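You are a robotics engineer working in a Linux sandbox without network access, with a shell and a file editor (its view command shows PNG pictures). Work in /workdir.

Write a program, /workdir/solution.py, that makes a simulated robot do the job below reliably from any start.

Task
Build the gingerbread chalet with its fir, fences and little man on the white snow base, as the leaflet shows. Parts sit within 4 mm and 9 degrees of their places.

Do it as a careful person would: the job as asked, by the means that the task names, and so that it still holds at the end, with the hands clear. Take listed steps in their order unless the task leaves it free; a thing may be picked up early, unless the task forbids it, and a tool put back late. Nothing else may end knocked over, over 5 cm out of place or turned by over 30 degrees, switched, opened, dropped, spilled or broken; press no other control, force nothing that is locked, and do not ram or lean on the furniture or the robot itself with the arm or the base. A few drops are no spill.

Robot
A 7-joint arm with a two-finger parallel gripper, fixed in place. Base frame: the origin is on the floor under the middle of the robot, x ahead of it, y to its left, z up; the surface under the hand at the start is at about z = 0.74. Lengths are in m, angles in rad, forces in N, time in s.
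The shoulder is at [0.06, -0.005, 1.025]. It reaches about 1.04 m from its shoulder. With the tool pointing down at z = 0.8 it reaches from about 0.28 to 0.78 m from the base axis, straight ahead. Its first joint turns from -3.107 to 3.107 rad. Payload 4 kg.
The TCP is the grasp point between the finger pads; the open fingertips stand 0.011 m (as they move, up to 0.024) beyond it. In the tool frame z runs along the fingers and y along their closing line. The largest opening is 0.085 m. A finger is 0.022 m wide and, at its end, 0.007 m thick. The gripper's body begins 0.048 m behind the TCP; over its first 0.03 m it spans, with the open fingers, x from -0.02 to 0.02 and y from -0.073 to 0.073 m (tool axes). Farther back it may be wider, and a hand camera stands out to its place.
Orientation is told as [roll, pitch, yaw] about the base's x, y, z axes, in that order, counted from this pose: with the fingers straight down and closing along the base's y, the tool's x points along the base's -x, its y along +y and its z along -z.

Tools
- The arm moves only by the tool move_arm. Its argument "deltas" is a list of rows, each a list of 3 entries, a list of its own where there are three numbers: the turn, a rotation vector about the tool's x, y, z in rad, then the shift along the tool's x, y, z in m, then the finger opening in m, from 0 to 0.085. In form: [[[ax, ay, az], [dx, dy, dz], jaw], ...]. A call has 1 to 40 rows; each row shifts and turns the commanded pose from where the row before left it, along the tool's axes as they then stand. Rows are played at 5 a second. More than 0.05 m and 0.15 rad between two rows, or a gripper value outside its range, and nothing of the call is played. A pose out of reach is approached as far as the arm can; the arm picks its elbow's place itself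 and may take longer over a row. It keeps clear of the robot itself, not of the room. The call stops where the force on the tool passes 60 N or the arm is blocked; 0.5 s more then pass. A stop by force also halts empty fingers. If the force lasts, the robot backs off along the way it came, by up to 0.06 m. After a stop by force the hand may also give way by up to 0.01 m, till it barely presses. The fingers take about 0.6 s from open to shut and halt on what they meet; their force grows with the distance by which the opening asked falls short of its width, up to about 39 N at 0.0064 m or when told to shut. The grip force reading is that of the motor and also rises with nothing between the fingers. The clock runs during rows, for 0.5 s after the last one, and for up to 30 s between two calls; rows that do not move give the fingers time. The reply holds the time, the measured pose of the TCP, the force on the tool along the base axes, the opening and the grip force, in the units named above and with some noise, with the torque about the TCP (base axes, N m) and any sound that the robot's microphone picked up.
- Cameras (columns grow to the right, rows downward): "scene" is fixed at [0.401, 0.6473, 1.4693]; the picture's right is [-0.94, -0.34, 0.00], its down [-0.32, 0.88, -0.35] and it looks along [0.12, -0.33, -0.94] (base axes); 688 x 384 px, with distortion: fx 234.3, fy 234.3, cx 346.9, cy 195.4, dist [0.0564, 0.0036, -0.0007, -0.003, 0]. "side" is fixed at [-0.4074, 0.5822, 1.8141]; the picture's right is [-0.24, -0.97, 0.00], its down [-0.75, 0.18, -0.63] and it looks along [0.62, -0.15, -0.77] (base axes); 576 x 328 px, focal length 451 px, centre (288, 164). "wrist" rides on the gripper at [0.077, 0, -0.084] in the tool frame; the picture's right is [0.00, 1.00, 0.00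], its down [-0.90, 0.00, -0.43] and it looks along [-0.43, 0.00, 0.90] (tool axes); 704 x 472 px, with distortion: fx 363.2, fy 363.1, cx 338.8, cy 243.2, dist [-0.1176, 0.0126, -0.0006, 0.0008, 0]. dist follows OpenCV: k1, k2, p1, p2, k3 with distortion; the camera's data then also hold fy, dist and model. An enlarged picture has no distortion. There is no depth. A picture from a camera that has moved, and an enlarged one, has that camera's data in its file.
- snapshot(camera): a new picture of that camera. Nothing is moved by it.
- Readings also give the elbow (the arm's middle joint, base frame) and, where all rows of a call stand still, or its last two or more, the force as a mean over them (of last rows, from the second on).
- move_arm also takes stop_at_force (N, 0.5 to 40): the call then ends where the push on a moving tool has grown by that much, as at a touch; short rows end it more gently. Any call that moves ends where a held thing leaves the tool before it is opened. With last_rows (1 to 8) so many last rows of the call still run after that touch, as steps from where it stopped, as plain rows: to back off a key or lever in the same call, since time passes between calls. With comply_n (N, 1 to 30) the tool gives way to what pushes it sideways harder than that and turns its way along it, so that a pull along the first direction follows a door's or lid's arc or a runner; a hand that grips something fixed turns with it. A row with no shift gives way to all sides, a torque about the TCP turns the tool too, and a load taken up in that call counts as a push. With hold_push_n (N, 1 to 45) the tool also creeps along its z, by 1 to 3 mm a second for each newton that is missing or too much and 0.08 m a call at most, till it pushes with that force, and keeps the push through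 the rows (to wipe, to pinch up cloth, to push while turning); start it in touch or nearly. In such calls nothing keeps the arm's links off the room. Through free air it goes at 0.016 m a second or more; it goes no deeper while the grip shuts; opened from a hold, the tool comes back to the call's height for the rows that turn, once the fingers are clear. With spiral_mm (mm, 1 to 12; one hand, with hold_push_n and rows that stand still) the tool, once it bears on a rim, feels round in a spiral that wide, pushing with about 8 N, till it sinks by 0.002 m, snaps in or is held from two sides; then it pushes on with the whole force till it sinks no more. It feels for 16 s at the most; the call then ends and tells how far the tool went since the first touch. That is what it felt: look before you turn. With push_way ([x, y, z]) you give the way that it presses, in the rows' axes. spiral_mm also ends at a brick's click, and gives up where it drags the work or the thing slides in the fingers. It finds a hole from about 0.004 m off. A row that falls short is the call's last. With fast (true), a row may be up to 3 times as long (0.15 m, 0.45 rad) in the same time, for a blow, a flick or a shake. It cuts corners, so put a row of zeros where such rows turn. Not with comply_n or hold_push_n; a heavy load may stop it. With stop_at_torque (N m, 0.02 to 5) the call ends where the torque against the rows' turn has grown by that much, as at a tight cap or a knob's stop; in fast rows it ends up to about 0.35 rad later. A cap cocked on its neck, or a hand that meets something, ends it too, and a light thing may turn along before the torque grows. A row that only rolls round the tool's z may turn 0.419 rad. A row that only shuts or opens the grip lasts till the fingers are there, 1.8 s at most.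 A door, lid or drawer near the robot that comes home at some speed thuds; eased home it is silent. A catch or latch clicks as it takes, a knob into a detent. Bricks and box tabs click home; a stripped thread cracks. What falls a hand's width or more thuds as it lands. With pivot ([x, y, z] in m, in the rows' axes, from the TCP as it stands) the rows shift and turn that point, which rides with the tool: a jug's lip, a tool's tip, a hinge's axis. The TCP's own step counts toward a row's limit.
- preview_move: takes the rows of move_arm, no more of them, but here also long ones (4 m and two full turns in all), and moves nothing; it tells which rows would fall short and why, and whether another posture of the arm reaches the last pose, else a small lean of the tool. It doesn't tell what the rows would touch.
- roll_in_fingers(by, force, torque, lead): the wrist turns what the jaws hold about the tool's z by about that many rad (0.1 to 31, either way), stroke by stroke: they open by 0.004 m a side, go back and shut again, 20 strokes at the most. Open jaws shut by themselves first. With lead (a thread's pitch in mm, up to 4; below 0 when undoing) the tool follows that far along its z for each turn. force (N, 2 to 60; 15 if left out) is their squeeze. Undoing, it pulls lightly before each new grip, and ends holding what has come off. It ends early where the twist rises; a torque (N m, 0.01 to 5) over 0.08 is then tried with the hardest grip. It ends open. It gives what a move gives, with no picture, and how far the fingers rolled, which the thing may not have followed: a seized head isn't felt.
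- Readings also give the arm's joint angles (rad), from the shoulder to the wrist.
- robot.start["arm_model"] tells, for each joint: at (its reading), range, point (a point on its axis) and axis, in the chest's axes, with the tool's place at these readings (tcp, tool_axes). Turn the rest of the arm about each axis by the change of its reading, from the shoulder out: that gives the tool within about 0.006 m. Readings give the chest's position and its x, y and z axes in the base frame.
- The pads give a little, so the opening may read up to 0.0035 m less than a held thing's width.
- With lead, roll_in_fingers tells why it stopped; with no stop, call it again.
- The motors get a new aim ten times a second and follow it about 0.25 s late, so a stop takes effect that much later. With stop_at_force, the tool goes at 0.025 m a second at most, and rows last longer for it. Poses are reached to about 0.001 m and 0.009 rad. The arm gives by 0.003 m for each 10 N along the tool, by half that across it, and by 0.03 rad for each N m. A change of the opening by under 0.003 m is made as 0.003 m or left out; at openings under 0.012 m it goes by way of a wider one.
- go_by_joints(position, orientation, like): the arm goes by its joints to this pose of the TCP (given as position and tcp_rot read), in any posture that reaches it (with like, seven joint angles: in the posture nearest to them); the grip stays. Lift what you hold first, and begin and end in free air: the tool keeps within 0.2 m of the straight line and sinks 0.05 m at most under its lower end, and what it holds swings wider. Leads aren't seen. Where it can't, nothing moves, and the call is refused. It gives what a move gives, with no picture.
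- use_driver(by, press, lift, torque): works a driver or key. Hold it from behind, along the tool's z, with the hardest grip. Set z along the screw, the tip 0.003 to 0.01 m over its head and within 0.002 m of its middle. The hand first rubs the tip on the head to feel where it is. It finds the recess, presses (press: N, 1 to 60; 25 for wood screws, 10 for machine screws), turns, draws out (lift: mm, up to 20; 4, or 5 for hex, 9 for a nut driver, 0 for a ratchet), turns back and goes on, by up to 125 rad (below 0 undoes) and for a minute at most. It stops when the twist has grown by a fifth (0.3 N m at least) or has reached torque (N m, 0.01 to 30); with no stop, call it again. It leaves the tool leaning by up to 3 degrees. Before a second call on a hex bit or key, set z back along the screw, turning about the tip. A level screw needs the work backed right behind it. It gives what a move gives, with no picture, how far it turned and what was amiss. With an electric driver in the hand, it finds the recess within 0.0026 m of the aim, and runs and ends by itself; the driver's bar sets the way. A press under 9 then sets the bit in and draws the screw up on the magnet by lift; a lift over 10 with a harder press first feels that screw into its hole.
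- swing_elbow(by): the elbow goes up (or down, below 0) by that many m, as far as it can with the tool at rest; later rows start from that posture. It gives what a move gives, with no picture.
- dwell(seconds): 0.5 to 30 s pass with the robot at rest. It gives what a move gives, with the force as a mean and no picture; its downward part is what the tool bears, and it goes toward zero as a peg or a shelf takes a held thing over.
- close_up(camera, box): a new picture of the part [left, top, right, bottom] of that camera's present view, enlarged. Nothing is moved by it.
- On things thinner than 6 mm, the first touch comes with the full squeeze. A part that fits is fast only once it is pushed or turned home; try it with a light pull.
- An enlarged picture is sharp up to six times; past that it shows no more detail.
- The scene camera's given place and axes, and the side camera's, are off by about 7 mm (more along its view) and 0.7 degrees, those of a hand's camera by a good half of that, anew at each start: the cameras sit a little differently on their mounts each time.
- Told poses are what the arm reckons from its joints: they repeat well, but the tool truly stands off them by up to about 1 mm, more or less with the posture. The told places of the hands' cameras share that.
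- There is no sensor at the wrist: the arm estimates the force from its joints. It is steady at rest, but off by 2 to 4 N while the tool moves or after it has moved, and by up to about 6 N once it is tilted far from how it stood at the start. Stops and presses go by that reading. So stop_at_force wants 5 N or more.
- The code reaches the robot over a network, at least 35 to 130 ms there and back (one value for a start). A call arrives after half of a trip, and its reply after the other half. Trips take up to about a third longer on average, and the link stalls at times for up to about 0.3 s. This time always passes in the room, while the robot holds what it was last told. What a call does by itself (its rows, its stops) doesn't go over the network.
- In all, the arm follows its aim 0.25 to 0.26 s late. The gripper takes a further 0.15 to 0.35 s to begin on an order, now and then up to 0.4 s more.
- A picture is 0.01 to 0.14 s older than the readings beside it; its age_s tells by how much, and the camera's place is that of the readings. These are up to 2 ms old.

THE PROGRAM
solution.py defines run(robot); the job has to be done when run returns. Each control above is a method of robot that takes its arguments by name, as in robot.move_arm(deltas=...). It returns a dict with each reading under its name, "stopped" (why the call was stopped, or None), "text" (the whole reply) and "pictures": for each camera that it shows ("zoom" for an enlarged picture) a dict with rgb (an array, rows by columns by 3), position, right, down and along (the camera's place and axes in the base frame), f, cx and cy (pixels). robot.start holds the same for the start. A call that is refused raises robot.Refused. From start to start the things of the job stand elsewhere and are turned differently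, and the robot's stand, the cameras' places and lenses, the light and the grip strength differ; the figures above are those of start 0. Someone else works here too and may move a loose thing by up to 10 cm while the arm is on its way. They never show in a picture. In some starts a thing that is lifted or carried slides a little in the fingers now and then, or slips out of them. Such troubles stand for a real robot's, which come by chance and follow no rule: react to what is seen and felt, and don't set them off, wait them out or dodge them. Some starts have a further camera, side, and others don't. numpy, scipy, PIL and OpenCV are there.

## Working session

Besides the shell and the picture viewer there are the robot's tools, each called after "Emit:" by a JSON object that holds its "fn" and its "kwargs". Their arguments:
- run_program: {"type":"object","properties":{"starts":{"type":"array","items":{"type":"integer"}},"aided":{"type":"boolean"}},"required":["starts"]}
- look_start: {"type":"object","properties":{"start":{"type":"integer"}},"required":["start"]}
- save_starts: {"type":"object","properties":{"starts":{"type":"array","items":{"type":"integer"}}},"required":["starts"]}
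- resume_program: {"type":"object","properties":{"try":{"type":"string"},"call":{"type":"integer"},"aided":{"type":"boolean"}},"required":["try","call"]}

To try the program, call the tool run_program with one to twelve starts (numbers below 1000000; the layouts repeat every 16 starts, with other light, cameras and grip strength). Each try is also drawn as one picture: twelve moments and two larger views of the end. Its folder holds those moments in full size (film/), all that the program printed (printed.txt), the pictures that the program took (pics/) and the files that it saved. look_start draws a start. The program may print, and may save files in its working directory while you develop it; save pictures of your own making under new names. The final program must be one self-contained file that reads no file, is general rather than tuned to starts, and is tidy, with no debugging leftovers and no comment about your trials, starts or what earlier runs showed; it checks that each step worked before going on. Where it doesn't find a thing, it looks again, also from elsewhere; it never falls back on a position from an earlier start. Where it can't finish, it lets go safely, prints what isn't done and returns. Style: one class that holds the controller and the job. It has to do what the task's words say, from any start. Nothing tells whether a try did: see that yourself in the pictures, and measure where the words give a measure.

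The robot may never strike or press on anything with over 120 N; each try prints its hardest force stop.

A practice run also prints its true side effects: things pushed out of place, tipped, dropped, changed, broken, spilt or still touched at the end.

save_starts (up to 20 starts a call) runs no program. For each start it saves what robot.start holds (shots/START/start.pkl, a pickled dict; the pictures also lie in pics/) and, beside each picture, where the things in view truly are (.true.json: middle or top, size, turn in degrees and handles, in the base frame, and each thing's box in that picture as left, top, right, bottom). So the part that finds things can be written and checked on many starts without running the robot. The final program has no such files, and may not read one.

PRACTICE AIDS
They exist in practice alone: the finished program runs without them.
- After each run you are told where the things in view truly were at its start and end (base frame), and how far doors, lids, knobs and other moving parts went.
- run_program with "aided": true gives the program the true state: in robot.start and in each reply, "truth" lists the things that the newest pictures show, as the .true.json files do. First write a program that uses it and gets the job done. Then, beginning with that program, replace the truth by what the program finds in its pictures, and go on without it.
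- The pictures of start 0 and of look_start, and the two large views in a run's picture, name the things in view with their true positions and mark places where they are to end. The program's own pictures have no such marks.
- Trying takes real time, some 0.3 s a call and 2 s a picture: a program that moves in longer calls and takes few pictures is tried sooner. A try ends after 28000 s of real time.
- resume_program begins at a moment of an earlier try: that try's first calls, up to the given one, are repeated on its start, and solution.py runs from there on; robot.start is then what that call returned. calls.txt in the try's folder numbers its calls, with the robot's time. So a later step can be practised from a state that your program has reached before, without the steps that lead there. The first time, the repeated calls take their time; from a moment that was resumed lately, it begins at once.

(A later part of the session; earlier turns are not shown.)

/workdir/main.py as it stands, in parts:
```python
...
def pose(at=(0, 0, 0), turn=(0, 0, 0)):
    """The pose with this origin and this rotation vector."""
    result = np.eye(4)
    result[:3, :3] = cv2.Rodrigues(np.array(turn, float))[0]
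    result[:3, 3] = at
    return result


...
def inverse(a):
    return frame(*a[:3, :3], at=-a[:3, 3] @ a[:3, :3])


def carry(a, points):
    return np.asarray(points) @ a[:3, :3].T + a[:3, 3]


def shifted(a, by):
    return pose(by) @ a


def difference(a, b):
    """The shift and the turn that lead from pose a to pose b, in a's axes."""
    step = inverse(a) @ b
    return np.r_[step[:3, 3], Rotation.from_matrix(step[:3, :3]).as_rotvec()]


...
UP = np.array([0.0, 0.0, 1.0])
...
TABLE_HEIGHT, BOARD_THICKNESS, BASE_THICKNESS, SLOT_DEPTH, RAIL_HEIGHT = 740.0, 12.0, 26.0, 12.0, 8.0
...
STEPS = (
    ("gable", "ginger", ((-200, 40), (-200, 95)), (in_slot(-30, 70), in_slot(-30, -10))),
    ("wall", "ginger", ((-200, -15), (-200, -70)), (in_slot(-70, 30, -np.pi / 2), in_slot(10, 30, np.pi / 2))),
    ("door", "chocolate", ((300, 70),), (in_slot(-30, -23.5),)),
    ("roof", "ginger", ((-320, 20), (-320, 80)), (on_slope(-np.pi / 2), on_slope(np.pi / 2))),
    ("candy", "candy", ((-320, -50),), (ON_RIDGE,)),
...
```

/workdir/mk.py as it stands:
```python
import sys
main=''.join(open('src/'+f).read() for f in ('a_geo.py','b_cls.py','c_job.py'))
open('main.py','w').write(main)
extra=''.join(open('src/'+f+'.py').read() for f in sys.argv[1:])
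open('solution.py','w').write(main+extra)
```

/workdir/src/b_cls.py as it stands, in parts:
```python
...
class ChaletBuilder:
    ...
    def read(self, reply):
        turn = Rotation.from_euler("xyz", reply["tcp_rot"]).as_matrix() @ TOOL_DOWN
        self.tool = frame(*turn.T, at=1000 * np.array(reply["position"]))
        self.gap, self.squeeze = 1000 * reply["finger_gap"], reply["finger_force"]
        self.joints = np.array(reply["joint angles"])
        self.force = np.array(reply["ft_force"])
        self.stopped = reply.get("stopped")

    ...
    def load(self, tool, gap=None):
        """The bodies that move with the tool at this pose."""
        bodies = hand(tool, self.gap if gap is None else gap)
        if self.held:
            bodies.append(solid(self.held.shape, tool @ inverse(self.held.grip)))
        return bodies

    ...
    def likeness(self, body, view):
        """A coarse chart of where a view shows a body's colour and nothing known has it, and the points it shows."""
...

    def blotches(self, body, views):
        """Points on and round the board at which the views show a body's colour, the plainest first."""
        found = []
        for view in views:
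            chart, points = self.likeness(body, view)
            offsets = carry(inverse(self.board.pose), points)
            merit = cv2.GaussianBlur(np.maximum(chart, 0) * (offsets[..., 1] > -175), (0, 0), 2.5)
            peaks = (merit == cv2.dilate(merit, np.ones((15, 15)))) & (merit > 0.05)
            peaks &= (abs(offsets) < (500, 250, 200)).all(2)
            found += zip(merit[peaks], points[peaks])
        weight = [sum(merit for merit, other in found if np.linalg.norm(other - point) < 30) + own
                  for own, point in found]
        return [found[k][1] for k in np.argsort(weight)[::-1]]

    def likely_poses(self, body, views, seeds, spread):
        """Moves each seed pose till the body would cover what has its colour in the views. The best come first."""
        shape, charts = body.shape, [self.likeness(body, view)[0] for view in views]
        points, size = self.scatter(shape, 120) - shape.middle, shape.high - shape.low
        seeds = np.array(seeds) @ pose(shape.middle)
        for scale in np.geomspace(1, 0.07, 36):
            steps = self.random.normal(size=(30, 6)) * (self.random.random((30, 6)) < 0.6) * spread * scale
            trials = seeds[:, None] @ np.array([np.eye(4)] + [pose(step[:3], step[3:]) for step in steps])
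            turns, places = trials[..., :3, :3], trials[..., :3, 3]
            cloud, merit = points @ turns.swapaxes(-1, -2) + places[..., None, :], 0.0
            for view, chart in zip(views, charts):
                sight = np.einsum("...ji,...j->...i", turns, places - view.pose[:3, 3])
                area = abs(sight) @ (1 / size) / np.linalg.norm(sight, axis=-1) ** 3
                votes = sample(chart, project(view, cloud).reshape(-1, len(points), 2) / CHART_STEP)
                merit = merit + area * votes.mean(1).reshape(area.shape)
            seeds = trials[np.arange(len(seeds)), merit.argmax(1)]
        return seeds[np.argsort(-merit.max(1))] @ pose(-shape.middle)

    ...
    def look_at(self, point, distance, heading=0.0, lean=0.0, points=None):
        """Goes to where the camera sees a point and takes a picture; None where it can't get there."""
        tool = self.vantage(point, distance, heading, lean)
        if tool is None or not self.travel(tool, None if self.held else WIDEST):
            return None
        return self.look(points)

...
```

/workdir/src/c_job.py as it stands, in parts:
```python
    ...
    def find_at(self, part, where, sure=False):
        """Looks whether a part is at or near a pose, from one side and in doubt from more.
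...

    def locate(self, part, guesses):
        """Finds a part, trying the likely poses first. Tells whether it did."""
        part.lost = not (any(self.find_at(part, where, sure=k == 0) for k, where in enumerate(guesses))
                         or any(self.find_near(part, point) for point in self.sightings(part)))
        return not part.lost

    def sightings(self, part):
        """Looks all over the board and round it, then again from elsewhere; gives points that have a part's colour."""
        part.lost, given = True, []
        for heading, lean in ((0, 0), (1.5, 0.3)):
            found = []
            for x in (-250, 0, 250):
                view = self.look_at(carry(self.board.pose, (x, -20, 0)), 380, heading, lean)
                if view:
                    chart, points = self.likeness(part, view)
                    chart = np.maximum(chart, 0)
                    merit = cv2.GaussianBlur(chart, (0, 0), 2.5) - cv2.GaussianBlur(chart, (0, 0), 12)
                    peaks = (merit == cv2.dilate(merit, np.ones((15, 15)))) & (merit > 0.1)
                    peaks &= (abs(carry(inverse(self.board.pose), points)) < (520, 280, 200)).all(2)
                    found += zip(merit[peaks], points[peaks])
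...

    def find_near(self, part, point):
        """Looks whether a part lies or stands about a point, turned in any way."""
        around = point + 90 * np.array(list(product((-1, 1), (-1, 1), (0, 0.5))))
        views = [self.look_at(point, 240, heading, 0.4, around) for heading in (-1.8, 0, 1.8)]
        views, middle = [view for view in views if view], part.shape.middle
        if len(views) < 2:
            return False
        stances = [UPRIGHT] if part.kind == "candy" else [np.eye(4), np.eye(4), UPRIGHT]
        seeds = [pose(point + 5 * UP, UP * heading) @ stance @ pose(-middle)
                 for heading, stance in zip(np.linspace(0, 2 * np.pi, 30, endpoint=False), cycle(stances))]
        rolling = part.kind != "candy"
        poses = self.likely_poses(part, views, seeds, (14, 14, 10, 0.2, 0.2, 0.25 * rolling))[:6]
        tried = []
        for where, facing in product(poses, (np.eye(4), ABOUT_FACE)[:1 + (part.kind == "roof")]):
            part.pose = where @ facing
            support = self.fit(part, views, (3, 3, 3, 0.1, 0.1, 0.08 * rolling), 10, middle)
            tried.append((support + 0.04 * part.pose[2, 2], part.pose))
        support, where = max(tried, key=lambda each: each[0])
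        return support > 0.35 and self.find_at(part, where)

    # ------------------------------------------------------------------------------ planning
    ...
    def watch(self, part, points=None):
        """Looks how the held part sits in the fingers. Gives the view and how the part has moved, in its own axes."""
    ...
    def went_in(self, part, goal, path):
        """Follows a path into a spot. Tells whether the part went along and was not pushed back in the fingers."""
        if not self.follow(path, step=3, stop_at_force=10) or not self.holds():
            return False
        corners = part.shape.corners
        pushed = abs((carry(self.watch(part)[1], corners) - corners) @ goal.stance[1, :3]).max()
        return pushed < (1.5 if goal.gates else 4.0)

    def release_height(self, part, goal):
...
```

View /workdir/v/a.jpg

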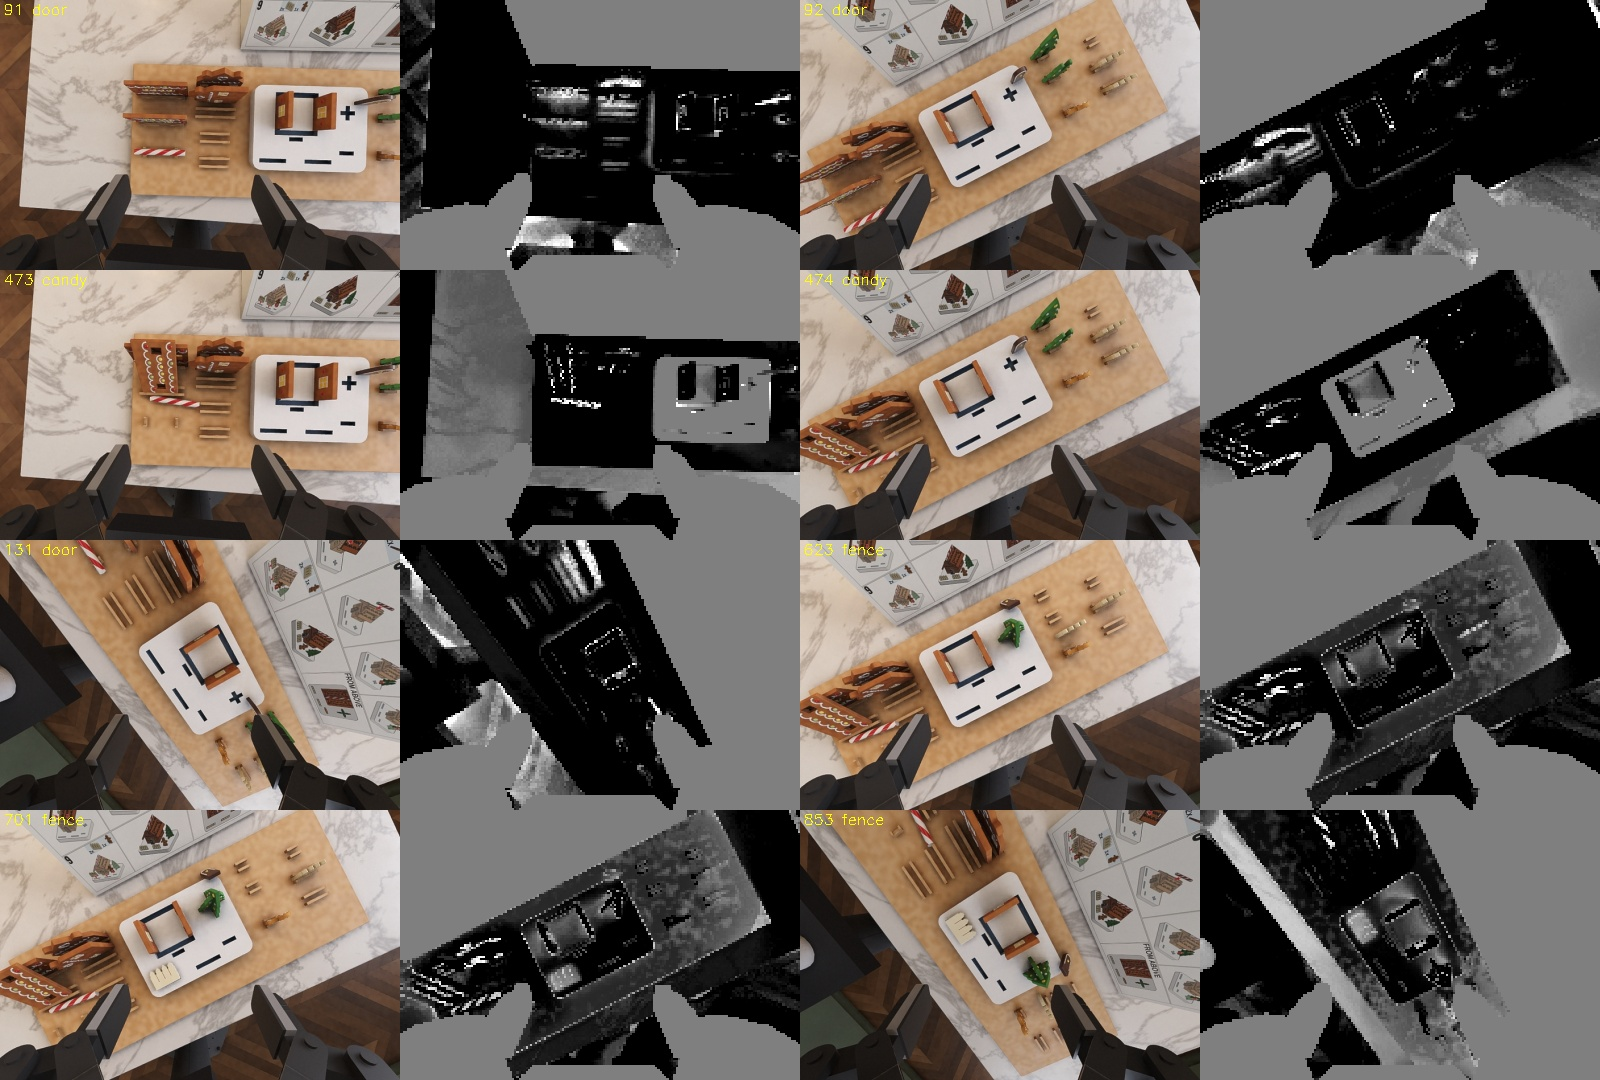

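```bash
cd /workdir && python3 - <<'E'
p='src/b_cls.py'; s=open(p).read()
old=s[s.index("    def blotches(self"):s.index("    def likely_poses")]
new='''    def blotches(self, body, views, way):
        """Points on and round the board at which the views show a body's colour: plain ones near a way come first."""
        found = []
        for view in views:
            chart, points = self.likeness(body, view)
            offsets = carry(inverse(self.board.pose), points)
            on_table = (offsets[..., 1] > -175) & (abs(offsets) < (500, 250, 200)).all(2)
            merit = cv2.GaussianBlur(np.maximum(chart, 0) * on_table, (0, 0), 2.5)
            peaks = (merit == cv2.dilate(merit, np.ones((15, 15)))) & (merit > 0.05)
            for strength, point in zip(merit[peaks], points[peaks]):
                aside = np.linalg.norm((way - point)[:, :2], axis=1).min()
                found.append((strength / (1 + (aside / 70) ** 2), point))
        return [point for _, point in sorted(found, key=lambda each: -each[0])]

'''
s=s.replace(old,new); open(p,'w').write(s)

p='src/c_job.py'; s=open(p).read()
old=s[s.index("    def locate(self"):s.index("    def find_near")]
new='''    def locate(self, part, guesses):
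        """Finds a part, trying the likely poses first and then about the way between them. Tells whether it did."""
        way = np.linspace(guesses[0][:3, 3], guesses[-1][:3, 3], 20)
        part.lost = not (any(self.find_at(part, where, sure=k == 0) for k, where in enumerate(guesses))
                         or any(self.find_near(part, point) for point in self.sightings(part, way)))
        return not part.lost

    def sightings(self, part, way):
        """Looks all over the board, then again from other sides, and gives points at which a lost part may be."""
        part.lost, given = True, []
        for heading, lean in ((0, 0.45), (1.5, 0.3), (-1.5, 0.3)):
            views = [self.look_at(carry(self.board.pose, (x, -20, 0)), 360, heading, lean) for x in (-250, 0, 250)]
            limit = len(given) + 4
            for point in self.blotches(part, [view for view in views if view], way):
                if len(given) < limit and all(np.linalg.norm(point - other) > 35 for other in given):
                    given.append(point)
                    yield point

'''
s=s.replace(old,new)
s=s.replace('''        return support > 0.35 and self.find_at(part, where)
''','''        if support < 0.35 or not self.find_at(part, where):
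            return False
        lowest = carry(part.pose, part.shape.corners)[:, 2].min()
        for level in (TABLE_HEIGHT, self.board.pose[2, 3], self.base.pose[2, 3]):
            if abs(lowest - level) < 3:
                part.pose = shifted(part.pose, UP * (level - lowest))
        return True
''')
s=s.replace('''        corners = part.shape.corners
        pushed = abs((carry(self.watch(part)[1], corners) - corners) @ goal.stance[1, :3]).max()
        return pushed < (1.5 if goal.gates else 4.0)
''','''        corners, moved = part.shape.corners, self.watch(part)[1]
        pushed = abs((carry(moved, corners) - corners) @ goal.stance[1, :3]).max()
        return pushed < (1.5 if goal.gates else 4.0) and np.linalg.norm(difference(np.eye(4), moved)[3:]) < 0.09
''')
open(p,'w').write(s)
E
cat > t31.py <<'E'
from off import *
cases=[((12,13,14),(550,-6,797)),((91,92,93),(560,-317,805)),((130,131,132),(560,-317,805)),((163,164,165),(486,-107,795)),((224,225,226),(533,109,802)),((473,474,475),(473,74,758)),((544,545,546),(541,-357,790)),((576,577,578),(586,-371,799)),((622,623,624),(496,-416,772)),((700,701,702),(443,-140,782)),((748,749,750),(443,-140,782)),((798,799,800),(517,-399,772)),((852,853,854),(517,-399,772)),((903,904,905),(428,-384,762))]
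for ns,truth in cases:
    views=[]
    for n in ns:
        c,b,v,d=load('031_start7',n); views+=v
    b.lost=True
    place=[s[3][0] for s in STEPS if s[0]==b.kind][0]
    pts=c.blotches(b,views,np.linspace(b.stand[:3,3],(c.base.pose@place)[:3,3],20))
    dist=[np.linalg.norm((p-truth)[:2]) for p in pts]
    print(b.kind,ns[0],len(pts),' '.join(f'{x:.0f}' for x in dist[:10]))
E
export OMP_NUM_THREADS=1; python3 mk.py; python3 t31.py; sed -n 349,453p runs/031_start7/log.txt | cut -c1-140 | grep -vE "settle|filled" | head -90
```

```text
gable 12 8 60 42 37 69 394 394 482 493
door 91 15 64 5 13 183 112 115 290 175 319 316
door 130 12 16 16 109 107 104 302 293 184 89 169
roof 163 6 27 23 85 292 282 381
roof 224 10 37 65 172 83 88 63 130 502 501 596
candy 473 22 19 8 239 102 71 100 474 306 585 441
lower_fir 544 3 9 20 46
upper_fir 576 3 19 57 30
fence 622 25 9 178 7 300 116 216 24 172 322 410
fence 700 24 23 20 355 200 456 46 166 180 249 180
fence 748 22 145 21 26 83 166 121 115 173 176 299
fence 798 27 292 4 293 3 79 246 124 404 111 243
fence 852 23 189 287 14 48 295 414 305 169 180 484
man 903 8 2 6 13 192 263 629 574 542
 1072 NEAR -> True [485.2 -107.5 795.2] y [-1.00 -0.02 -0.07] z [-0.07 0.64 0.77]
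 1072 PICK c735 roof [-9 39 11] [0.87 0.00 -0.50] [0.50 -0.00 0.87] cost 5.98 False real 1162
 1101 fit182 L[89] roof 0.81/295 [-0.19 0.43 -0.04][-1 -6 -2]
 1108  grasp True 76.0/3.7 76.0/3.4 76.0/3.2 76.0/3.8
 1110 PICK -> True
 1110 PUT c748 roof False
 1117    TRUE held off [-0.2 -0.8 -0.2] in tool [-5.6 0.8 13.6] 34.0 91
 1117 fit183 L[90] roof* 0.74/117 [0.01 -0.03 0.01][-0 0 0]
 1117 fit184 L[90] roof* 0.92/119 [-0.06 0.00 -1.07][0 6 0]
 1117  watch [-0.06 -0.03 -1.06][-0 6 0] F [-0.3 -3.3 0.4] 76.0/3.5
 1122    TRUE held off [0.3 -1.0 1.0] in tool [-5.2 1.0 13.9] 25.0 90
 1122 fit185 L[91] roof* 0.75/141 [-0.06 -0.05 0.04][-1 -0 -2]
 1122 fit186 L[91] roof* 0.86/142 [0.15 0.00 -0.02][0 -8 -0]
 1122  watch [0.09 -0.05 0.03][-1 -8 -2] F [1.0 -2.1 0.9] 76.0/3.4
 1124    TRUE held off [-0.5 -0.6 0.7] in tool [-5.9 0.7 13.5] 17.0 91
 1124 fit187 L[92] roof* 0.80/159 [-0.02 0.04 -0.01][0 0 -0]
 1124 fit188 L[92] roof* 0.67/159 [0.01 -0.00 -0.01][0 3 -0]
 1124 fit189 L[92] roof* 0.57/167 [0.57 0.00 0.02][0 -80 0]
 1124  watch [-0.00 0.04 -0.02][0 3 -0] F [-1.3 -2.1 0.8] 76.0/3.3
 1124  THREAD c756 8.0
 1132    TRUE held off [-4.5 -1.4 1.5] in tool [-7.2 1.4 9.7] 2.0 97
 1132 fit190 L[93] roof* 0.11/159 [0.06 0.40 -0.06][2 0 1]
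 1132 fit191 L[93] roof* 0.47/159 [-3.67 0.00 0.01][-0 -10 0]
 1132 fit192 L[93] roof* 0.76/153 [-4.85 -0.00 -0.30][-0 97 -0]
 1132  watch [-4.79 0.40 -0.36][2 97 2] F [-1.0 -3.1 -0.3] 76.0/3.3
 1132  went_in False [-0.10 10.29 -5.80][95 1 1]
 1134    TRUE held off [0.5 -1.7 0.8] in tool [-8.0 1.4 10.5] 2.0 97
 1134 fit193 L[94] roof* 0.94/152 [-0.05 -0.03 -0.00][0 0 -1]
 1134 fit194 L[94] roof* 0.92/152 [-0.02 0.00 -0.08][-0 3 -0]
 1134  watch [-0.08 -0.03 -0.08][0 3 -1] F [-2.3 -0.9 0.1] 76.0/3.4
 1143    TRUE held off [-0.9 -1.6 1.7] in tool [-7.8 1.3 8.8] 14.0 92
 1143 fit195 L[95] roof* 0.54/184 [-0.19 -0.03 0.04][-1 0 -5]
 1143 fit196 L[95] roof* 0.69/155 [-1.60 -0.00 0.20][-0 44 0]
 1143 fit197 L[95] roof* 0.78/154 [-1.84 -0.00 0.88][-0 51 0]
 1143  watch [-1.78 -0.02 0.24][-1 44 -5] F [0.4 -1.3 0.6] 76.0/3.7
 1143  went_in False [0.38 6.45 -2.38][42 3 -5]
 1144    TRUE held off [0.1 -0.9 1.6] in tool [-7.9 0.6 8.3] 14.0 92
 1144 fit198 L[96] roof* 0.82/155 [-0.02 -0.06 0.01][-0 0 -1]
 1144 fit199 L[96] roof* 0.74/155 [-0.04 0.00 -0.05][-0 -0 -0]
 1144  watch [-0.06 -0.06 -0.04][-0 -0 -1] F [0.9 -1.7 -0.3] 76.0/3.6
 1154    TRUE held off [-4.9 -1.4 0.7] in tool [-10.7 1.1 4.0] -177.0 87
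 1154 fit200 L[97] roof* 0.42/156 [-0.05 0.15 -0.02][1 -0 -1]
 1154 fit201 L[97] roof* 0.51/154 [-2.94 -0.00 0.06][-0 -13 -0]
 1154 fit202 L[97] roof* 0.67/157 [-4.63 -0.00 -0.48][-0 -60 -0]
 1154  watch [-2.99 0.16 0.04][0 -13 -1] F [-0.2 -1.8 3.3] 76.0/3.7
 1154  went_in False [-0.58 7.74 0.78][-15 -1 -4]
 1156    TRUE held off [-2.2 -1.1 0.1] in tool [-11.4 0.7 4.0] -178.0 88
 1156 fit203 L[98] roof* 0.80/154 [-0.03 -0.06 -0.01][0 0 -1]
 1156 fit204 L[98] roof* 0.73/152 [-2.19 -0.00 -0.07][0 5 0]
 1156  watch [-2.22 -0.06 -0.08][0 5 -1] F [0.6 -1.8 -0.3] 76.0/3.8
 1164    TRUE held off [-5.2 -1.4 -0.1] in tool [-13.6 0.9 -0.7] -177.0 87
 1164 fit205 L[99] roof* 0.41/152 [-0.09 0.23 -0.06][2 -0 -2]
 1164 fit206 L[99] roof* 0.48/148 [-2.82 -0.00 0.06][-0 -0 -0]
 1164 fit207 L[99] roof* 0.69/154 [-5.03 -0.00 -0.85][-0 -62 0]
 1164  watch [-2.92 0.24 0.00][2 -0 -2] F [1.5 -1.5 5.6] 76.4/4.1
 1164  went_in False [0.57 7.31 0.58][3 -4 -2]
 1165    TRUE held off [-2.0 -1.5 0.6] in tool [-12.8 0.9 -0.7] -177.0 87
 1165 fit208 L[100] roof* 0.75/148 [-0.07 -0.04 0.01][-0 0 -2]
 1165 fit209 L[100] roof* 0.66/148 [-2.59 0.00 -0.06][0 3 -0]
 1165  watch [-2.66 -0.03 -0.05][-0 3 -2] F [0.1 -1.1 0.4] 76.0/3.2
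 1172 TEXT stopped in row 12: the held thing left the tool; the commanded pose is now the measured one | None []
 1172  mv c789 False [484.1 104.5 808.3] err [1.8 -0.4 -0.5][-1 18 3] F [2.5 -1.9 1.5] gap 76.0 4.3 {'stop_at_force': 10}
 1172  went_in False [0.62 3.83 -0.74][-18 -2 -2]
 1174    TRUE held off [-5.8 -1.9 -1.3] in tool [-17.0 1.2 -5.9] -177.0 83
 1174 fit210 L[101] roof* 0.49/148 [-0.13 0.13 -0.02][0 -0 -3]
 1174 fit211 L[101] roof* 0.69/150 [0.35 0.00 -0.39][-0 -32 -0]
 1174  watch [0.22 0.13 -0.41][0 -32 -3] F [-1.0 -2.1 0.0] 76.0/3.2
 1174  THREAD -> False
 1175 PUT -> False
 1175 PUT c792 roof False
 1181    TRUE held off [-5.9 -1.4 -0.6] in tool [-16.8 0.6 -5.6] -174.0 86
 1181 fit212 L[102] roof* 0.53/104 [0.04 0.05 -0.04][1 0 1]
 1181 fit213 L[102] roof* 0.57/139 [-4.00 -0.00 0.23][-0 16 0]
 1181  watch [-3.96 0.05 0.19][1 16 1] F [0.7 -2.0 0.0] 76.0/3.2
 1187    TRUE held off [-2.1 -1.7 -1.6] in tool [-17.5 0.8 -5.5] -174.0 85
 1187 fit214 L[103] roof* 0.86/126 [-0.06 -0.03 0.03][-1 -0 -2]
 1187 fit215 L[103] roof* 0.59/127 [-0.04 0.00 -0.08][-0 -3 -0]
 1187  watch [-0.10 -0.03 -0.05][-1 -3 -2] F [-0.1 -2.8 1.3] 76.0/3.2
 1188    TRUE held off [-1.7 -1.4 -1.2] in tool [-17.0 0.5 -5.3] -174.0 85
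 1188 fit216 L[104] roof* 0.76/146 [-0.01 0.04 -0.03][1 0 -0]
 1188 fit217 L[104] roof* 0.56/141 [-2.12 0.00 0.02][0 3 0]
 1188  watch [-2.13 0.04 -0.01][1 3 -0] F [0.5 -2.4 0.9] 76.0/2.9
 1188  THREAD c801 8.0
 1194    TRUE held off [-2.8 -1.9 -2.8] in tool [-19.8 0.9 -7.7] -177.0 81
 1194 fit218 L[105] roof* 0.54/143 [-0.15 0.43 -0.09][2 -0 -4]
 1194 fit219 L[105] roof* 0.59/143 [-0.54 -0.00 -0.21][-0 -11 0]
 1194  watch [-0.69 0.44 -0.30][2 -11 -4] F [0.7 -0.4 3.6] 76.0/3.9
 1194  went_in True [0.15 6.43 -0.38][-8 -0 -7]
 1194  THREAD -> True
 1196    TRUE held off [-5.8 -1.6 -3.9] in tool [-22.5 0.1 -10.3] -177.0 81
```

```bash
cd /workdir && python3 - <<'E'
import re,glob,numpy as np
for f in sorted(glob.glob('runs/03[01]_*/log.txt'))+sorted(glob.glob('runs/029_*/log.txt')):
    L=open(f).read().split('\n'); out=[]; seen={}
    for i,l in enumerate(L):
        m=re.search(r'PICK c\d+ (\w+).*cost \S+ (\w+)',l)
        if m:
            for x in L[i+1:i+4]:
                k=re.search(r'fit\d+ L\S+ \w+ ([\d.]+)/\d+ \[(.*?)\]',x)
                if k: v=np.array(k[2].split(),float); out.append(f'{m[1][:2]}{"" if m[2]=="True" else "*"} {v[0]:.1f},{v[2]:.1f}'); break
    print(f[5:16],'|'.join(out)[:260])
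E
sed -n 308,320p runs/031_start7/log.txt | cut -c1-150
```

```text
030_start16 ga -0.5,0.5|ga -0.2,0.4|wa -0.7,-0.1|wa -0.8,-0.4|do 0.3,-0.6|ro 0.6,0.4|ro* 0.0,-0.1|ro -0.1,-0.7|ca -0.7,0.3|ca -0.0,0.3|ca 0.3,0.1|ca 0.1,0.1|lo 1.0,0.0|up 0.8,-0.2|fe 0.9,-0.4|fe 0.7,-0.6|ma 1.3,-0.9
030_start17 ga -0.1,0.5|ga -0.2,0.2|wa -0.5,-0.3|wa -0.5,0.1|do 0.2,0.7|ro 1.3,0.4|ro* 0.5,0.5|ro* 0.0,0.7|ro -0.1,-0.7|ca -0.7,0.2|lo -0.8,1.2|up -0.7,0.8|fe 0.6,-0.1|fe 0.4,1.1|ma 1.0,0.7
030_start18 ga -1.6,-0.2|ga -1.4,0.0|wa 0.5,0.1|wa 0.1,-1.2|do 0.4,-0.7|ro 0.4,-0.7|ro* 0.2,-0.5|ro -0.1,-0.4|ca -0.2,0.6|lo 0.7,-0.4|up 0.5,-0.8|fe 0.4,-0.4|fe 0.3,-1.1|ma -0.2,-0.7
030_start19 ga -1.2,-0.2|ga -0.1,1.5|wa 0.4,-1.1|wa 0.2,-1.0|do 0.6,0.3|ro 0.4,-0.0|ro* 0.0,-0.8|ro* 0.0,-0.3|ro -0.0,0.0|ca 0.2,0.7|lo 0.9,0.2|up -0.2,0.3|fe 0.1,-0.0|fe 0.2,0.0|ma -0.3,-0.5
030_start20 ga -0.5,-0.3|ga 0.2,-0.5|wa 1.7,0.2|wa 0.7,0.8|do 1.6,0.4|ro 2.0,-0.4|ro* -0.0,-1.3|ro* -0.0,0.3|ro -0.1,0.5|ca 0.3,1.7|lo 2.2,0.0|up 2.5,-0.4|fe 1.3,-0.3|fe 1.6,-0.1|ma 2.1,-0.3
030_start21 ga 0.6,-0.2|ga 0.7,0.1|wa 0.4,-1.2|wa 0.2,-1.1|do 1.1,0.3|ro 0.3,-0.0|ro* 0.8,-0.2|ro* -0.0,0.9|ro 0.0,-0.5|ca 0.5,0.6|lo 1.2,-0.3|up 1.3,-0.0|fe 0.6,-0.1|fe 0.9,-0.1|ma 1.2,-0.6
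030_start22 ga -0.1,0.2|ga -0.3,0.6|wa -0.8,-0.3|wa -0.9,-0.3|do 0.7,0.9|ro 1.1,0.1|ro* 1.0,0.0|ro -0.1,0.5|ca -0.8,-0.0|lo 1.2,0.3|up 1.1,0.5|fe 0.3,0.2|fe 0.5,0.1|ma 1.3,-0.8
030_start23 ga 1.9,-0.2|ga 1.8,0.1|wa 1.0,-0.8|wa 0.8,1.1|do 0.9,1.0|ro 0.9,0.1|ro* 0.7,0.1|ro -0.1,-0.6|ca -0.3,1.0|lo 1.3,0.3|up 1.4,0.2|fe 0.2,1.0|fe 0.6,0.1|ma 1.2,-0.7|ma 0.1,0.2
031_start7/ ga 2.0,-0.0|wa 1.5,-0.9|wa -0.4,-0.2|wa 1.2,-1.2|do 0.9,0.0|ro 1.7,0.1|ro* -0.2,-0.0|ro -0.0,-1.1|ca 0.6,2.1|lo 1.8,-0.8|lo 0.4,0.3|lo -0.9,0.4|up 1.4,-0.1|up -1.0,-0.5|fe 1.0,-0.3|fe 0.1,-0.8|fe 0.5,-0.5|ma 1.0,-1.1|ma* 0.7,-0.1|ma -0.5,0.2
029_start10 ga 0.8,-0.4|ga 0.1,-0.1|wa 0.2,-1.2|wa 0.3,-1.0|do 1.1,0.1|ro* 0.9,-0.5|ro -0.5,0.1|ro* -0.0,-0.4|ro -0.0,0.2|ca 0.4,0.5|lo 0.9,-0.1|up 0.8,-0.2|fe 0.7,0.1|fe 0.8,-0.2|ma 1.3,-0.1
029_start11 ga 1.5,-0.3|ga 1.1,-0.2|wa 0.7,0.3|wa 1.2,0.4|do 1.2,0.2|ro 1.1,-0.5|ro* -1.1,-0.2|ro -0.1,-0.9|ca 0.6,1.8|lo 1.9,-0.8|up 1.6,-0.7|fe 1.4,-0.6|fe 1.4,-0.7|ma 2.0,-0.3
029_start12 ga 1.6,-0.1|ga 1.4,0.1|wa 0.0,-0.6|wa 0.0,-0.4|wa -0.0,-0.6|wa 0.2,-0.5|do 2.8,-0.2|ro -0.0,-0.0|ro -0.5,0.0|ro* 0.0,-0.3|ro -0.0,0.1|ca 0.1,3.6|lo -0.0,-1.3|up 0.8,-1.1|fe 2.7,-0.5|fe 2.4,-1.4|ma -0.0,-1.0|ma 0.1,-0.2
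029_start13 ga -0.1,-0.4|ga -0.3,-0.3|wa 0.6,-0.9|wa 1.0,-0.9|do 1.3,0.3|ro 1.2,-0.6|ro* 0.0,-0.8|ro* -0.0,-0.2|ro 0.0,-0.6|ca -0.0,1.3|lo 1.4,-0.3|up 1.0,-0.3|fe 0.8,-0.5|fe 0.6,-0.4|ma 0.5,-0.4
029_start14 ga 2.0,0.2|ga 2.1,0.1|wa 1.9,-0.0|wa 2.5,0.3|do 2.6,0.3|ro -0.4,0.1|ro 0.0,0.3|ro* 0.0,-0.2|ro -0.0,-0.0|ca 0.4,2.8|lo 1.1,-0.8|up -0.0,-0.8|fe 2.1,-0.3|fe 2.3,-0.7|ma -0.0,-0.8|ma -0.0,-0.1
029_start15 ga 0.9,-0.3|ga 0.3,-0.8|wa 0.5,0.2|wa 1.3,0.4|do 1.4,0.2|ro 1.9,-0.0|ro* 0.0,0.3|ro* -0.0,-0.6|ro* -0.4,0.2|ro -0.0,-0.9|ca 0.3,1.4|lo 1.3,-0.2|up 1.4,-0.1|fe 1.5,-0.1|fe 1.6,-0.1|ma 2.0,-0.1
  935 BRING c646 door False
  935 PLAN roof None 3s
  935 PLAN roof None 2s
  935 PICK c646 roof [0 65 0] [0.00 -1.00 0.00] [-1.00 0.00 0.00] cost 0.01 True real 1010
  953 fit160 L[79] roof 0.79/124 [1.71 -0.01 0.11][1 1 0]
  953   filled 1.00
  957  settle 0 [-0.3 0.5 -0.4] [3 -2 4] F [-0.2 -0.1 1.5]
  974  grasp True 8.0/0.9 8.0/0.6 7.6/3.5 7.6/3.6 7.6/3.5 7.6/3.7
  976 PICK -> True
  976 PUT c670 roof True
  980 DROP at [521 -25 927]
  988 PUT -> False
 1006    TRUE new gingerbread roof [486 -107 795] 87.0 40
```

```bash
cd /workdir && python3 - <<'E'
import cv2,numpy as np
ims=[cv2.resize(cv2.imread(f'runs/031_start7/F{n:03d}.jpg'),(640,480)) for n in (186,188,192,197)]
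cv2.imwrite('v/a.jpg',np.vstack([np.hstack(ims[:2]),np.hstack(ims[2:])]))
E
grep -hE "THREAD c[0-9]+ 8.0" -A14 runs/030_*/log.txt runs/029_*/log.txt | grep -E "went_in|PICK" | cut -c1-100 | head -40
```

```text
  542  went_in True [0.06 3.92 -0.34][5 6 0]
  544  went_in True [0.20 -0.04 -0.09][0 -2 1]
  548  went_in True [-0.16 4.39 -0.11][-4 0 -2]
  549  went_in True [-0.23 0.29 0.19][-4 -0 -3]
  619  went_in True [-0.24 3.93 -0.26][4 2 2]
  620  went_in True [-0.09 0.05 -0.59][5 0 1]
  602  went_in True [-0.48 3.27 -0.05][5 -2 5]
  603  went_in True [-0.89 0.64 0.27][-4 -1 -2]
  589  went_in True [-0.58 4.10 0.62][3 2 -4]
  590  went_in True [-0.51 0.89 0.55][3 2 -4]
  599  went_in True [-0.14 3.87 0.73][4 1 -0]
  600  went_in True [0.52 -0.07 -0.41][3 1 -1]
  468  went_in True [-0.36 4.38 0.49][5 3 -6]
  469  went_in True [-0.19 0.28 0.48][-3 2 1]
  526  went_in True [0.25 3.34 0.25][2 -4 14]
  527  went_in True [-0.02 0.73 -0.34][3 -2 1]
  506  went_in True [-0.69 4.15 0.20][2 -4 -2]
  507  went_in True [-0.73 0.20 0.19][2 -4 -3]
  489  went_in True [0.60 4.69 0.34][2 -1 5]
  490  went_in True [0.40 0.48 0.33][2 -1 5]
  517  went_in True [0.80 3.96 -0.37][-3 -1 -3]
  518  went_in True [0.88 -0.04 -0.19][-2 -1 -3]
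  655  went_in True [0.09 3.76 0.09][-1 2 0]
  656  went_in True [-0.07 -0.61 -0.27][-2 1 -2]
  580  went_in True [0.32 3.85 0.05][9 -1 6]
  581  went_in True [0.68 0.28 0.54][-2 -0 0]
  594  went_in True [0.02 4.24 1.00][2 -2 1]
  595  went_in True [0.20 0.63 -0.21][2 -1 1]
  626  went_in True [-0.46 3.90 -0.57][1 2 0]
  628  went_in True [-0.21 -0.19 -0.23][1 2 -2]
  966  went_in True [-0.22 4.58 0.23][1 -2 -1]
  968  went_in True [-1.05 0.88 -0.61][3 -2 -3]
  550  went_in True [0.56 3.96 0.30][1 2 8]
  552  went_in True [0.41 0.59 0.50][-6 4 3]
  611  went_in True [-0.84 4.19 0.30][5 -3 1]
  612  went_in True [-0.70 0.71 0.12][1 -4 -3]
  668  went_in True [-0.55 4.51 -0.24][6 -1 -5]
  670  went_in True [0.15 1.21 -0.08][-1 2 2]
```

View /workdir/v/a.jpg

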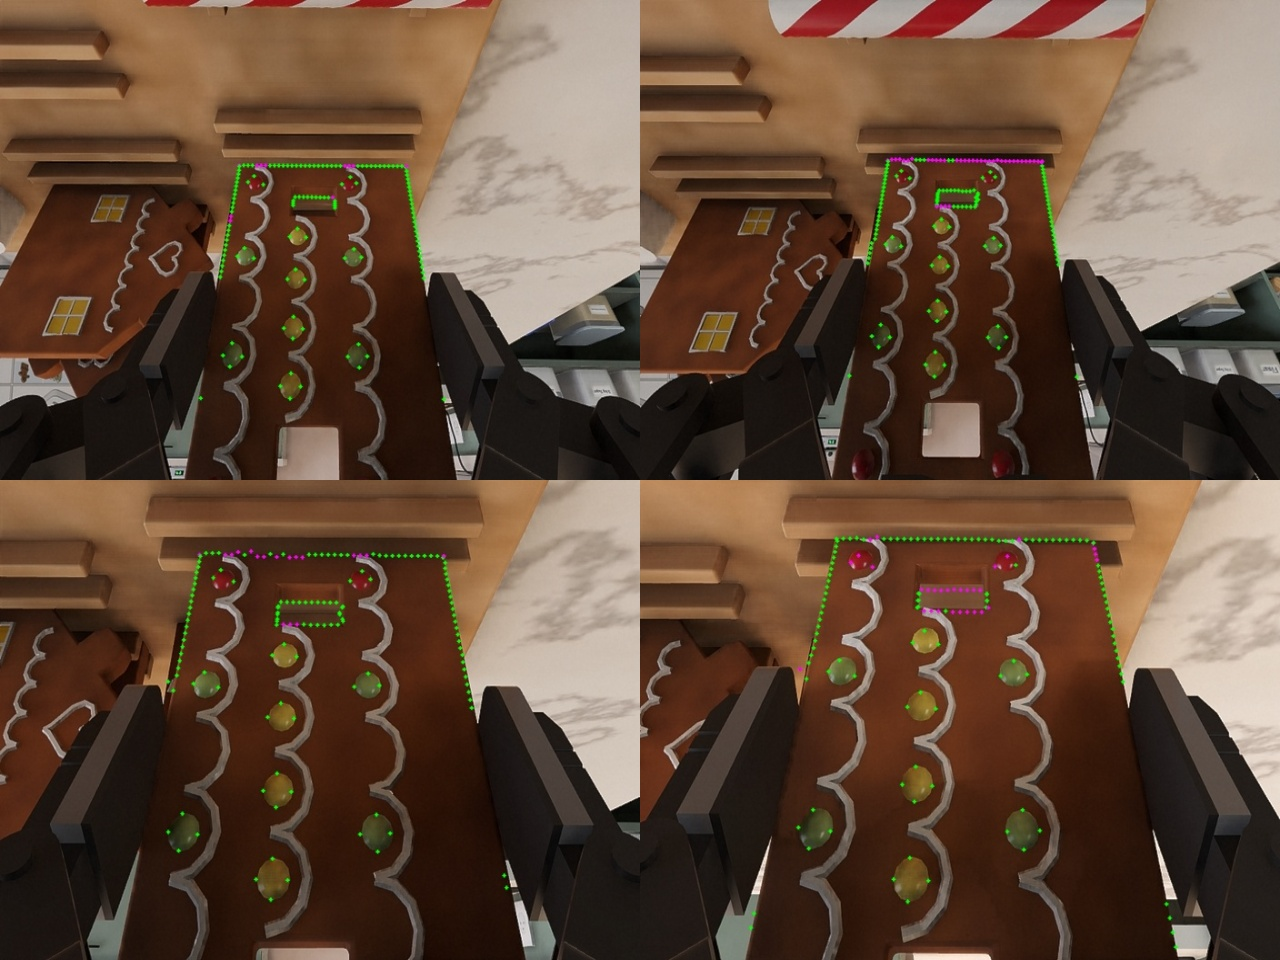

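```bash
cd /workdir && for r in runs/030_* runs/029_*; do echo $r $(grep -hE "PICK c[0-9]+ roof" $r/log.txt | sed -E 's/.*roof (\[[^]]*\]) (\[[^]]*\]).*cost ([0-9.]+) (\w+).*/\1\2\4;/'); done; cat tplan.py | head -40; sed -n 362,368p runs/031_start7/log.txt | cut -c1-120 >/dev/null
```

```text
runs/030_start16 [0 65 0][0.00 -1.00 0.00]True; [10 62 0][-0.64 -0.77 0.00]False; [8 39 12][-0.77 0.00 -0.64]True;
runs/030_start17 [3 65 0][-0.17 -0.98 0.00]True; [0 65 0][0.00 -1.00 0.00]False; [-10 62 0][0.64 -0.77 0.00]False; [-7 39 12][0.64 0.00 -0.77]True;
runs/030_start18 [-3 65 0][0.17 -0.98 0.00]True; [-10 62 0][0.64 -0.77 0.00]False; [-7 39 13][0.64 0.00 -0.77]True;
runs/030_start19 [0 65 0][0.00 -1.00 0.00]True; [10 62 0][-0.64 -0.77 0.00]False; [10 62 0][-0.64 -0.77 0.00]False; [7 39 12][-0.64 0.00 -0.77]True;
runs/030_start20 [3 65 0][-0.17 -0.98 0.00]True; [10 62 0][-0.64 -0.77 0.00]False; [10 62 0][-0.64 -0.77 0.00]False; [7 39 12][-0.64 0.00 -0.77]True;
runs/030_start21 [3 65 0][-0.17 -0.98 0.00]True; [0 65 0][0.00 -1.00 0.00]False; [-10 62 0][0.64 -0.77 0.00]False; [-7 39 13][0.64 0.00 -0.77]True;
runs/030_start22 [0 65 0][0.00 -1.00 0.00]True; [22 63 0][-0.87 -0.50 0.00]False; [7 39 12][-0.64 0.00 -0.77]True;
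runs/030_start23 [0 65 0][0.00 -1.00 0.00]True; [-10 62 0][0.64 -0.77 0.00]False; [-8 39 12][0.77 0.00 -0.64]True;
runs/029_start10 [0 65 0][0.00 -1.00 0.00]False; [-3 65 0][0.17 -0.98 0.00]True; [19 66 0][-0.77 -0.64 0.00]False; [7 39 12][-0.64 0.00 -0.77]True;
runs/029_start11 [0 65 0][0.00 -1.00 0.00]True; [-8 63 0][0.50 -0.87 0.00]False; [-7 39 12][0.64 0.00 -0.77]True;
runs/029_start12 [0 65 0][0.00 -1.00 0.00]True; [0 65 0][0.00 -1.00 0.00]True; [22 63 0][-0.87 -0.50 0.00]False; [7 39 12][-0.64 0.00 -0.77]True;
runs/029_start13 [-3 65 0][0.17 -0.98 0.00]True; [10 62 0][-0.64 -0.77 0.00]False; [10 62 0][-0.64 -0.77 0.00]False; [7 39 13][-0.64 0.00 -0.77]True;
runs/029_start14 [0 65 0][0.00 -1.00 0.00]True; [0 65 0][0.00 -1.00 0.00]True; [-10 62 0][0.64 -0.77 0.00]False; [-7 39 12][0.64 0.00 -0.77]True;
runs/029_start15 [3 65 0][-0.17 -0.98 0.00]True; [8 63 0][-0.50 -0.87 0.00]False; [8 63 0][-0.50 -0.87 0.00]False; [-8 63 0][0.50 -0.87 0.00]False; [-7 39 13][0.64 0.00 -0.77]True;
from main import *
import pickle,sys,time
from layouts import layout
def setup(s):
    st=pickle.load(open(f'shots/{s}/start.pkl','rb')); c=ChaletBuilder(Record(start=st)); b,a=layout(s)
    c.board=solid(BOARD,pose((b[0],b[1],752),(0,0,b[2])),'board'); c.base=solid(BASE,pose((a[0],a[1],778),(0,0,a[2])),'snow'); c.lay_out(); return c
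def desc(kind,p):
    g=p.grip; c=np.argmax(abs(g[:3,1]))
    if c==1: return f"rW{np.degrees(np.arctan2(g[0,2],-g[2,2])):.0f}{'u' if g[2,0]>0 else 'l'}{p.cost:.1f}"
    return f"{kind[:2]}{'E' if c==0 else ''}{'LCR'[int(np.sign(round(g[0,3]/60)))+1] if kind=='roof' else ''}{np.degrees(np.arccos(-g[1,2]))*(1 if g[1,0]<=1e-6 else -1):.0f}"
if __name__=='__main__':
  for s in map(int,sys.argv[1:]):
    c=setup(s); out=[]; t=time.time()
    for kind,_,_,places in STEPS:
        parts=[p for p in c.parts if p.kind==kind]
        for part,place in zip(parts,c.best_order(parts,places)):
            o=''
            for _ in range(3):
                p=c.plan(part,place)
                if not p: o+=kind.upper()+'!!'; break
                o+=desc(kind,p); part.pose=p.goal.seat@p.goal.stance
                if p.goal.place is not None: break
                o+=str(np.round(carry(inverse(c.board.pose),part.pose[:3,3])).astype(int))+'>'
            out.append(o); part.pose=c.base.pose@place; part.place=place
    print(s,' '.join(out),round(time.time()-t))
```

```bash
cd /workdir && ls shots/7/pics/ && python3 -c "
import json,glob
f=glob.glob('shots/7/pics/*scene*.true.json')[0]
d=json.load(open(f)); 
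for t in (d if isinstance(d,list) else d.get('things')): print({k:v for k,v in t.items() if k!='box'})
" | cut -c1-220; ls runs/031_start7 | grep -vE "^[FL][0-9]+"; cat runs/030_start16/printed.txt | head; tail -3 runs/030_start16/log.txt; tail -2 runs/030_start16/calls.txt
```

```text
000_scene.json
000_scene.png
000_scene.true.json
000_side.json
000_side.png
000_side.true.json
000_wrist.json
000_wrist.png
000_wrist.true.json
{'name': 'snow base', 'centre': [0.499, -0.216, 0.765], 'size': [0.24, 0.18, 0.026], 'yaw': -87.0, 'tilt': 0, 'foot_top_z': [0.752, 0.778]}
{'name': 'gingerbread gable', 'centre': [0.521, -0.015, 0.805], 'size': [0.09, 0.01, 0.107], 'yaw': -87.0, 'tilt': 0, 'foot_top_z': [0.752, 0.859]}
{'name': 'gingerbread wall', 'centre': [0.411, -0.019, 0.781], 'size': [0.068, 0.01, 0.058], 'yaw': -87.0, 'tilt': 0, 'foot_top_z': [0.752, 0.81]}
{'name': 'gingerbread roof', 'centre': [0.495, 0.104, 0.791], 'size': [0.116, 0.078, 0.008], 'yaw': -87.0, 'tilt': 90, 'foot_top_z': [0.752, 0.83]}
{'name': 'white chocolate fence', 'centre': [0.463, -0.518, 0.772], 'size': [0.056, 0.008, 0.04], 'yaw': -87.0, 'tilt': 0, 'foot_top_z': [0.752, 0.792]}
{'name': 'gingerbread gable', 'centre': [0.576, -0.012, 0.805], 'size': [0.09, 0.01, 0.107], 'yaw': -87.0, 'tilt': 0, 'foot_top_z': [0.752, 0.859]}
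{'name': 'gingerbread wall', 'centre': [0.466, -0.017, 0.781], 'size': [0.068, 0.01, 0.058], 'yaw': -87.0, 'tilt': 0, 'foot_top_z': [0.752, 0.81]}
{'name': 'gingerbread roof', 'centre': [0.555, 0.107, 0.791], 'size': [0.116, 0.078, 0.008], 'yaw': -87.0, 'tilt': 90, 'foot_top_z': [0.752, 0.83]}
{'name': 'white chocolate fence', 'centre': [0.518, -0.515, 0.772], 'size': [0.056, 0.008, 0.04], 'yaw': -87.0, 'tilt': 0, 'foot_top_z': [0.752, 0.792]}
{'name': 'candy stick', 'centre': [0.425, 0.101, 0.766], 'size': [0.013, 0.013, 0.11], 'yaw': -158.0, 'tilt': 90, 'foot_top_z': [0.76, 0.773]}
{'name': 'chocolate door', 'centre': [0.573, -0.513, 0.779], 'size': [0.028, 0.008, 0.054], 'yaw': -87.0, 'tilt': 0, 'foot_top_z': [0.752, 0.806]}
{'name': 'fir half with a split top', 'centre': [0.538, -0.399, 0.79], 'size': [0.062, 0.008, 0.076], 'yaw': -87.0, 'tilt': 0, 'foot_top_z': [0.752, 0.828]}
{'name': 'fir half with a split foot', 'centre': [0.593, -0.397, 0.799], 'size': [0.062, 0.008, 0.094], 'yaw': -87.0, 'tilt': 0, 'foot_top_z': [0.752, 0.846]}
{'name': 'gingerbread man', 'centre': [0.453, -0.403, 0.787], 'size': [0.048, 0.008, 0.07], 'yaw': -87.0, 'tilt': 0, 'foot_top_z': [0.752, 0.822]}
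{'name': 'chalet board', 'centre': [0.49, -0.216, 0.752], 'size': [0.78, 0.3, 0.025], 'yaw': -87.0, 'tilt': 0, 'foot_top_z': [0.74, 0.765]}
calls.txt
film
film.png
log.txt
pics
printed.txt
solution.py
 1268 FIND c949 man True 0.32 [0.45 -0.21 1.18][-0 6 -0]
 1268 BRING c949 man True
 1271 END real 1411
950 1270.4 s move_arm
951 1271.1 s move_arm
```

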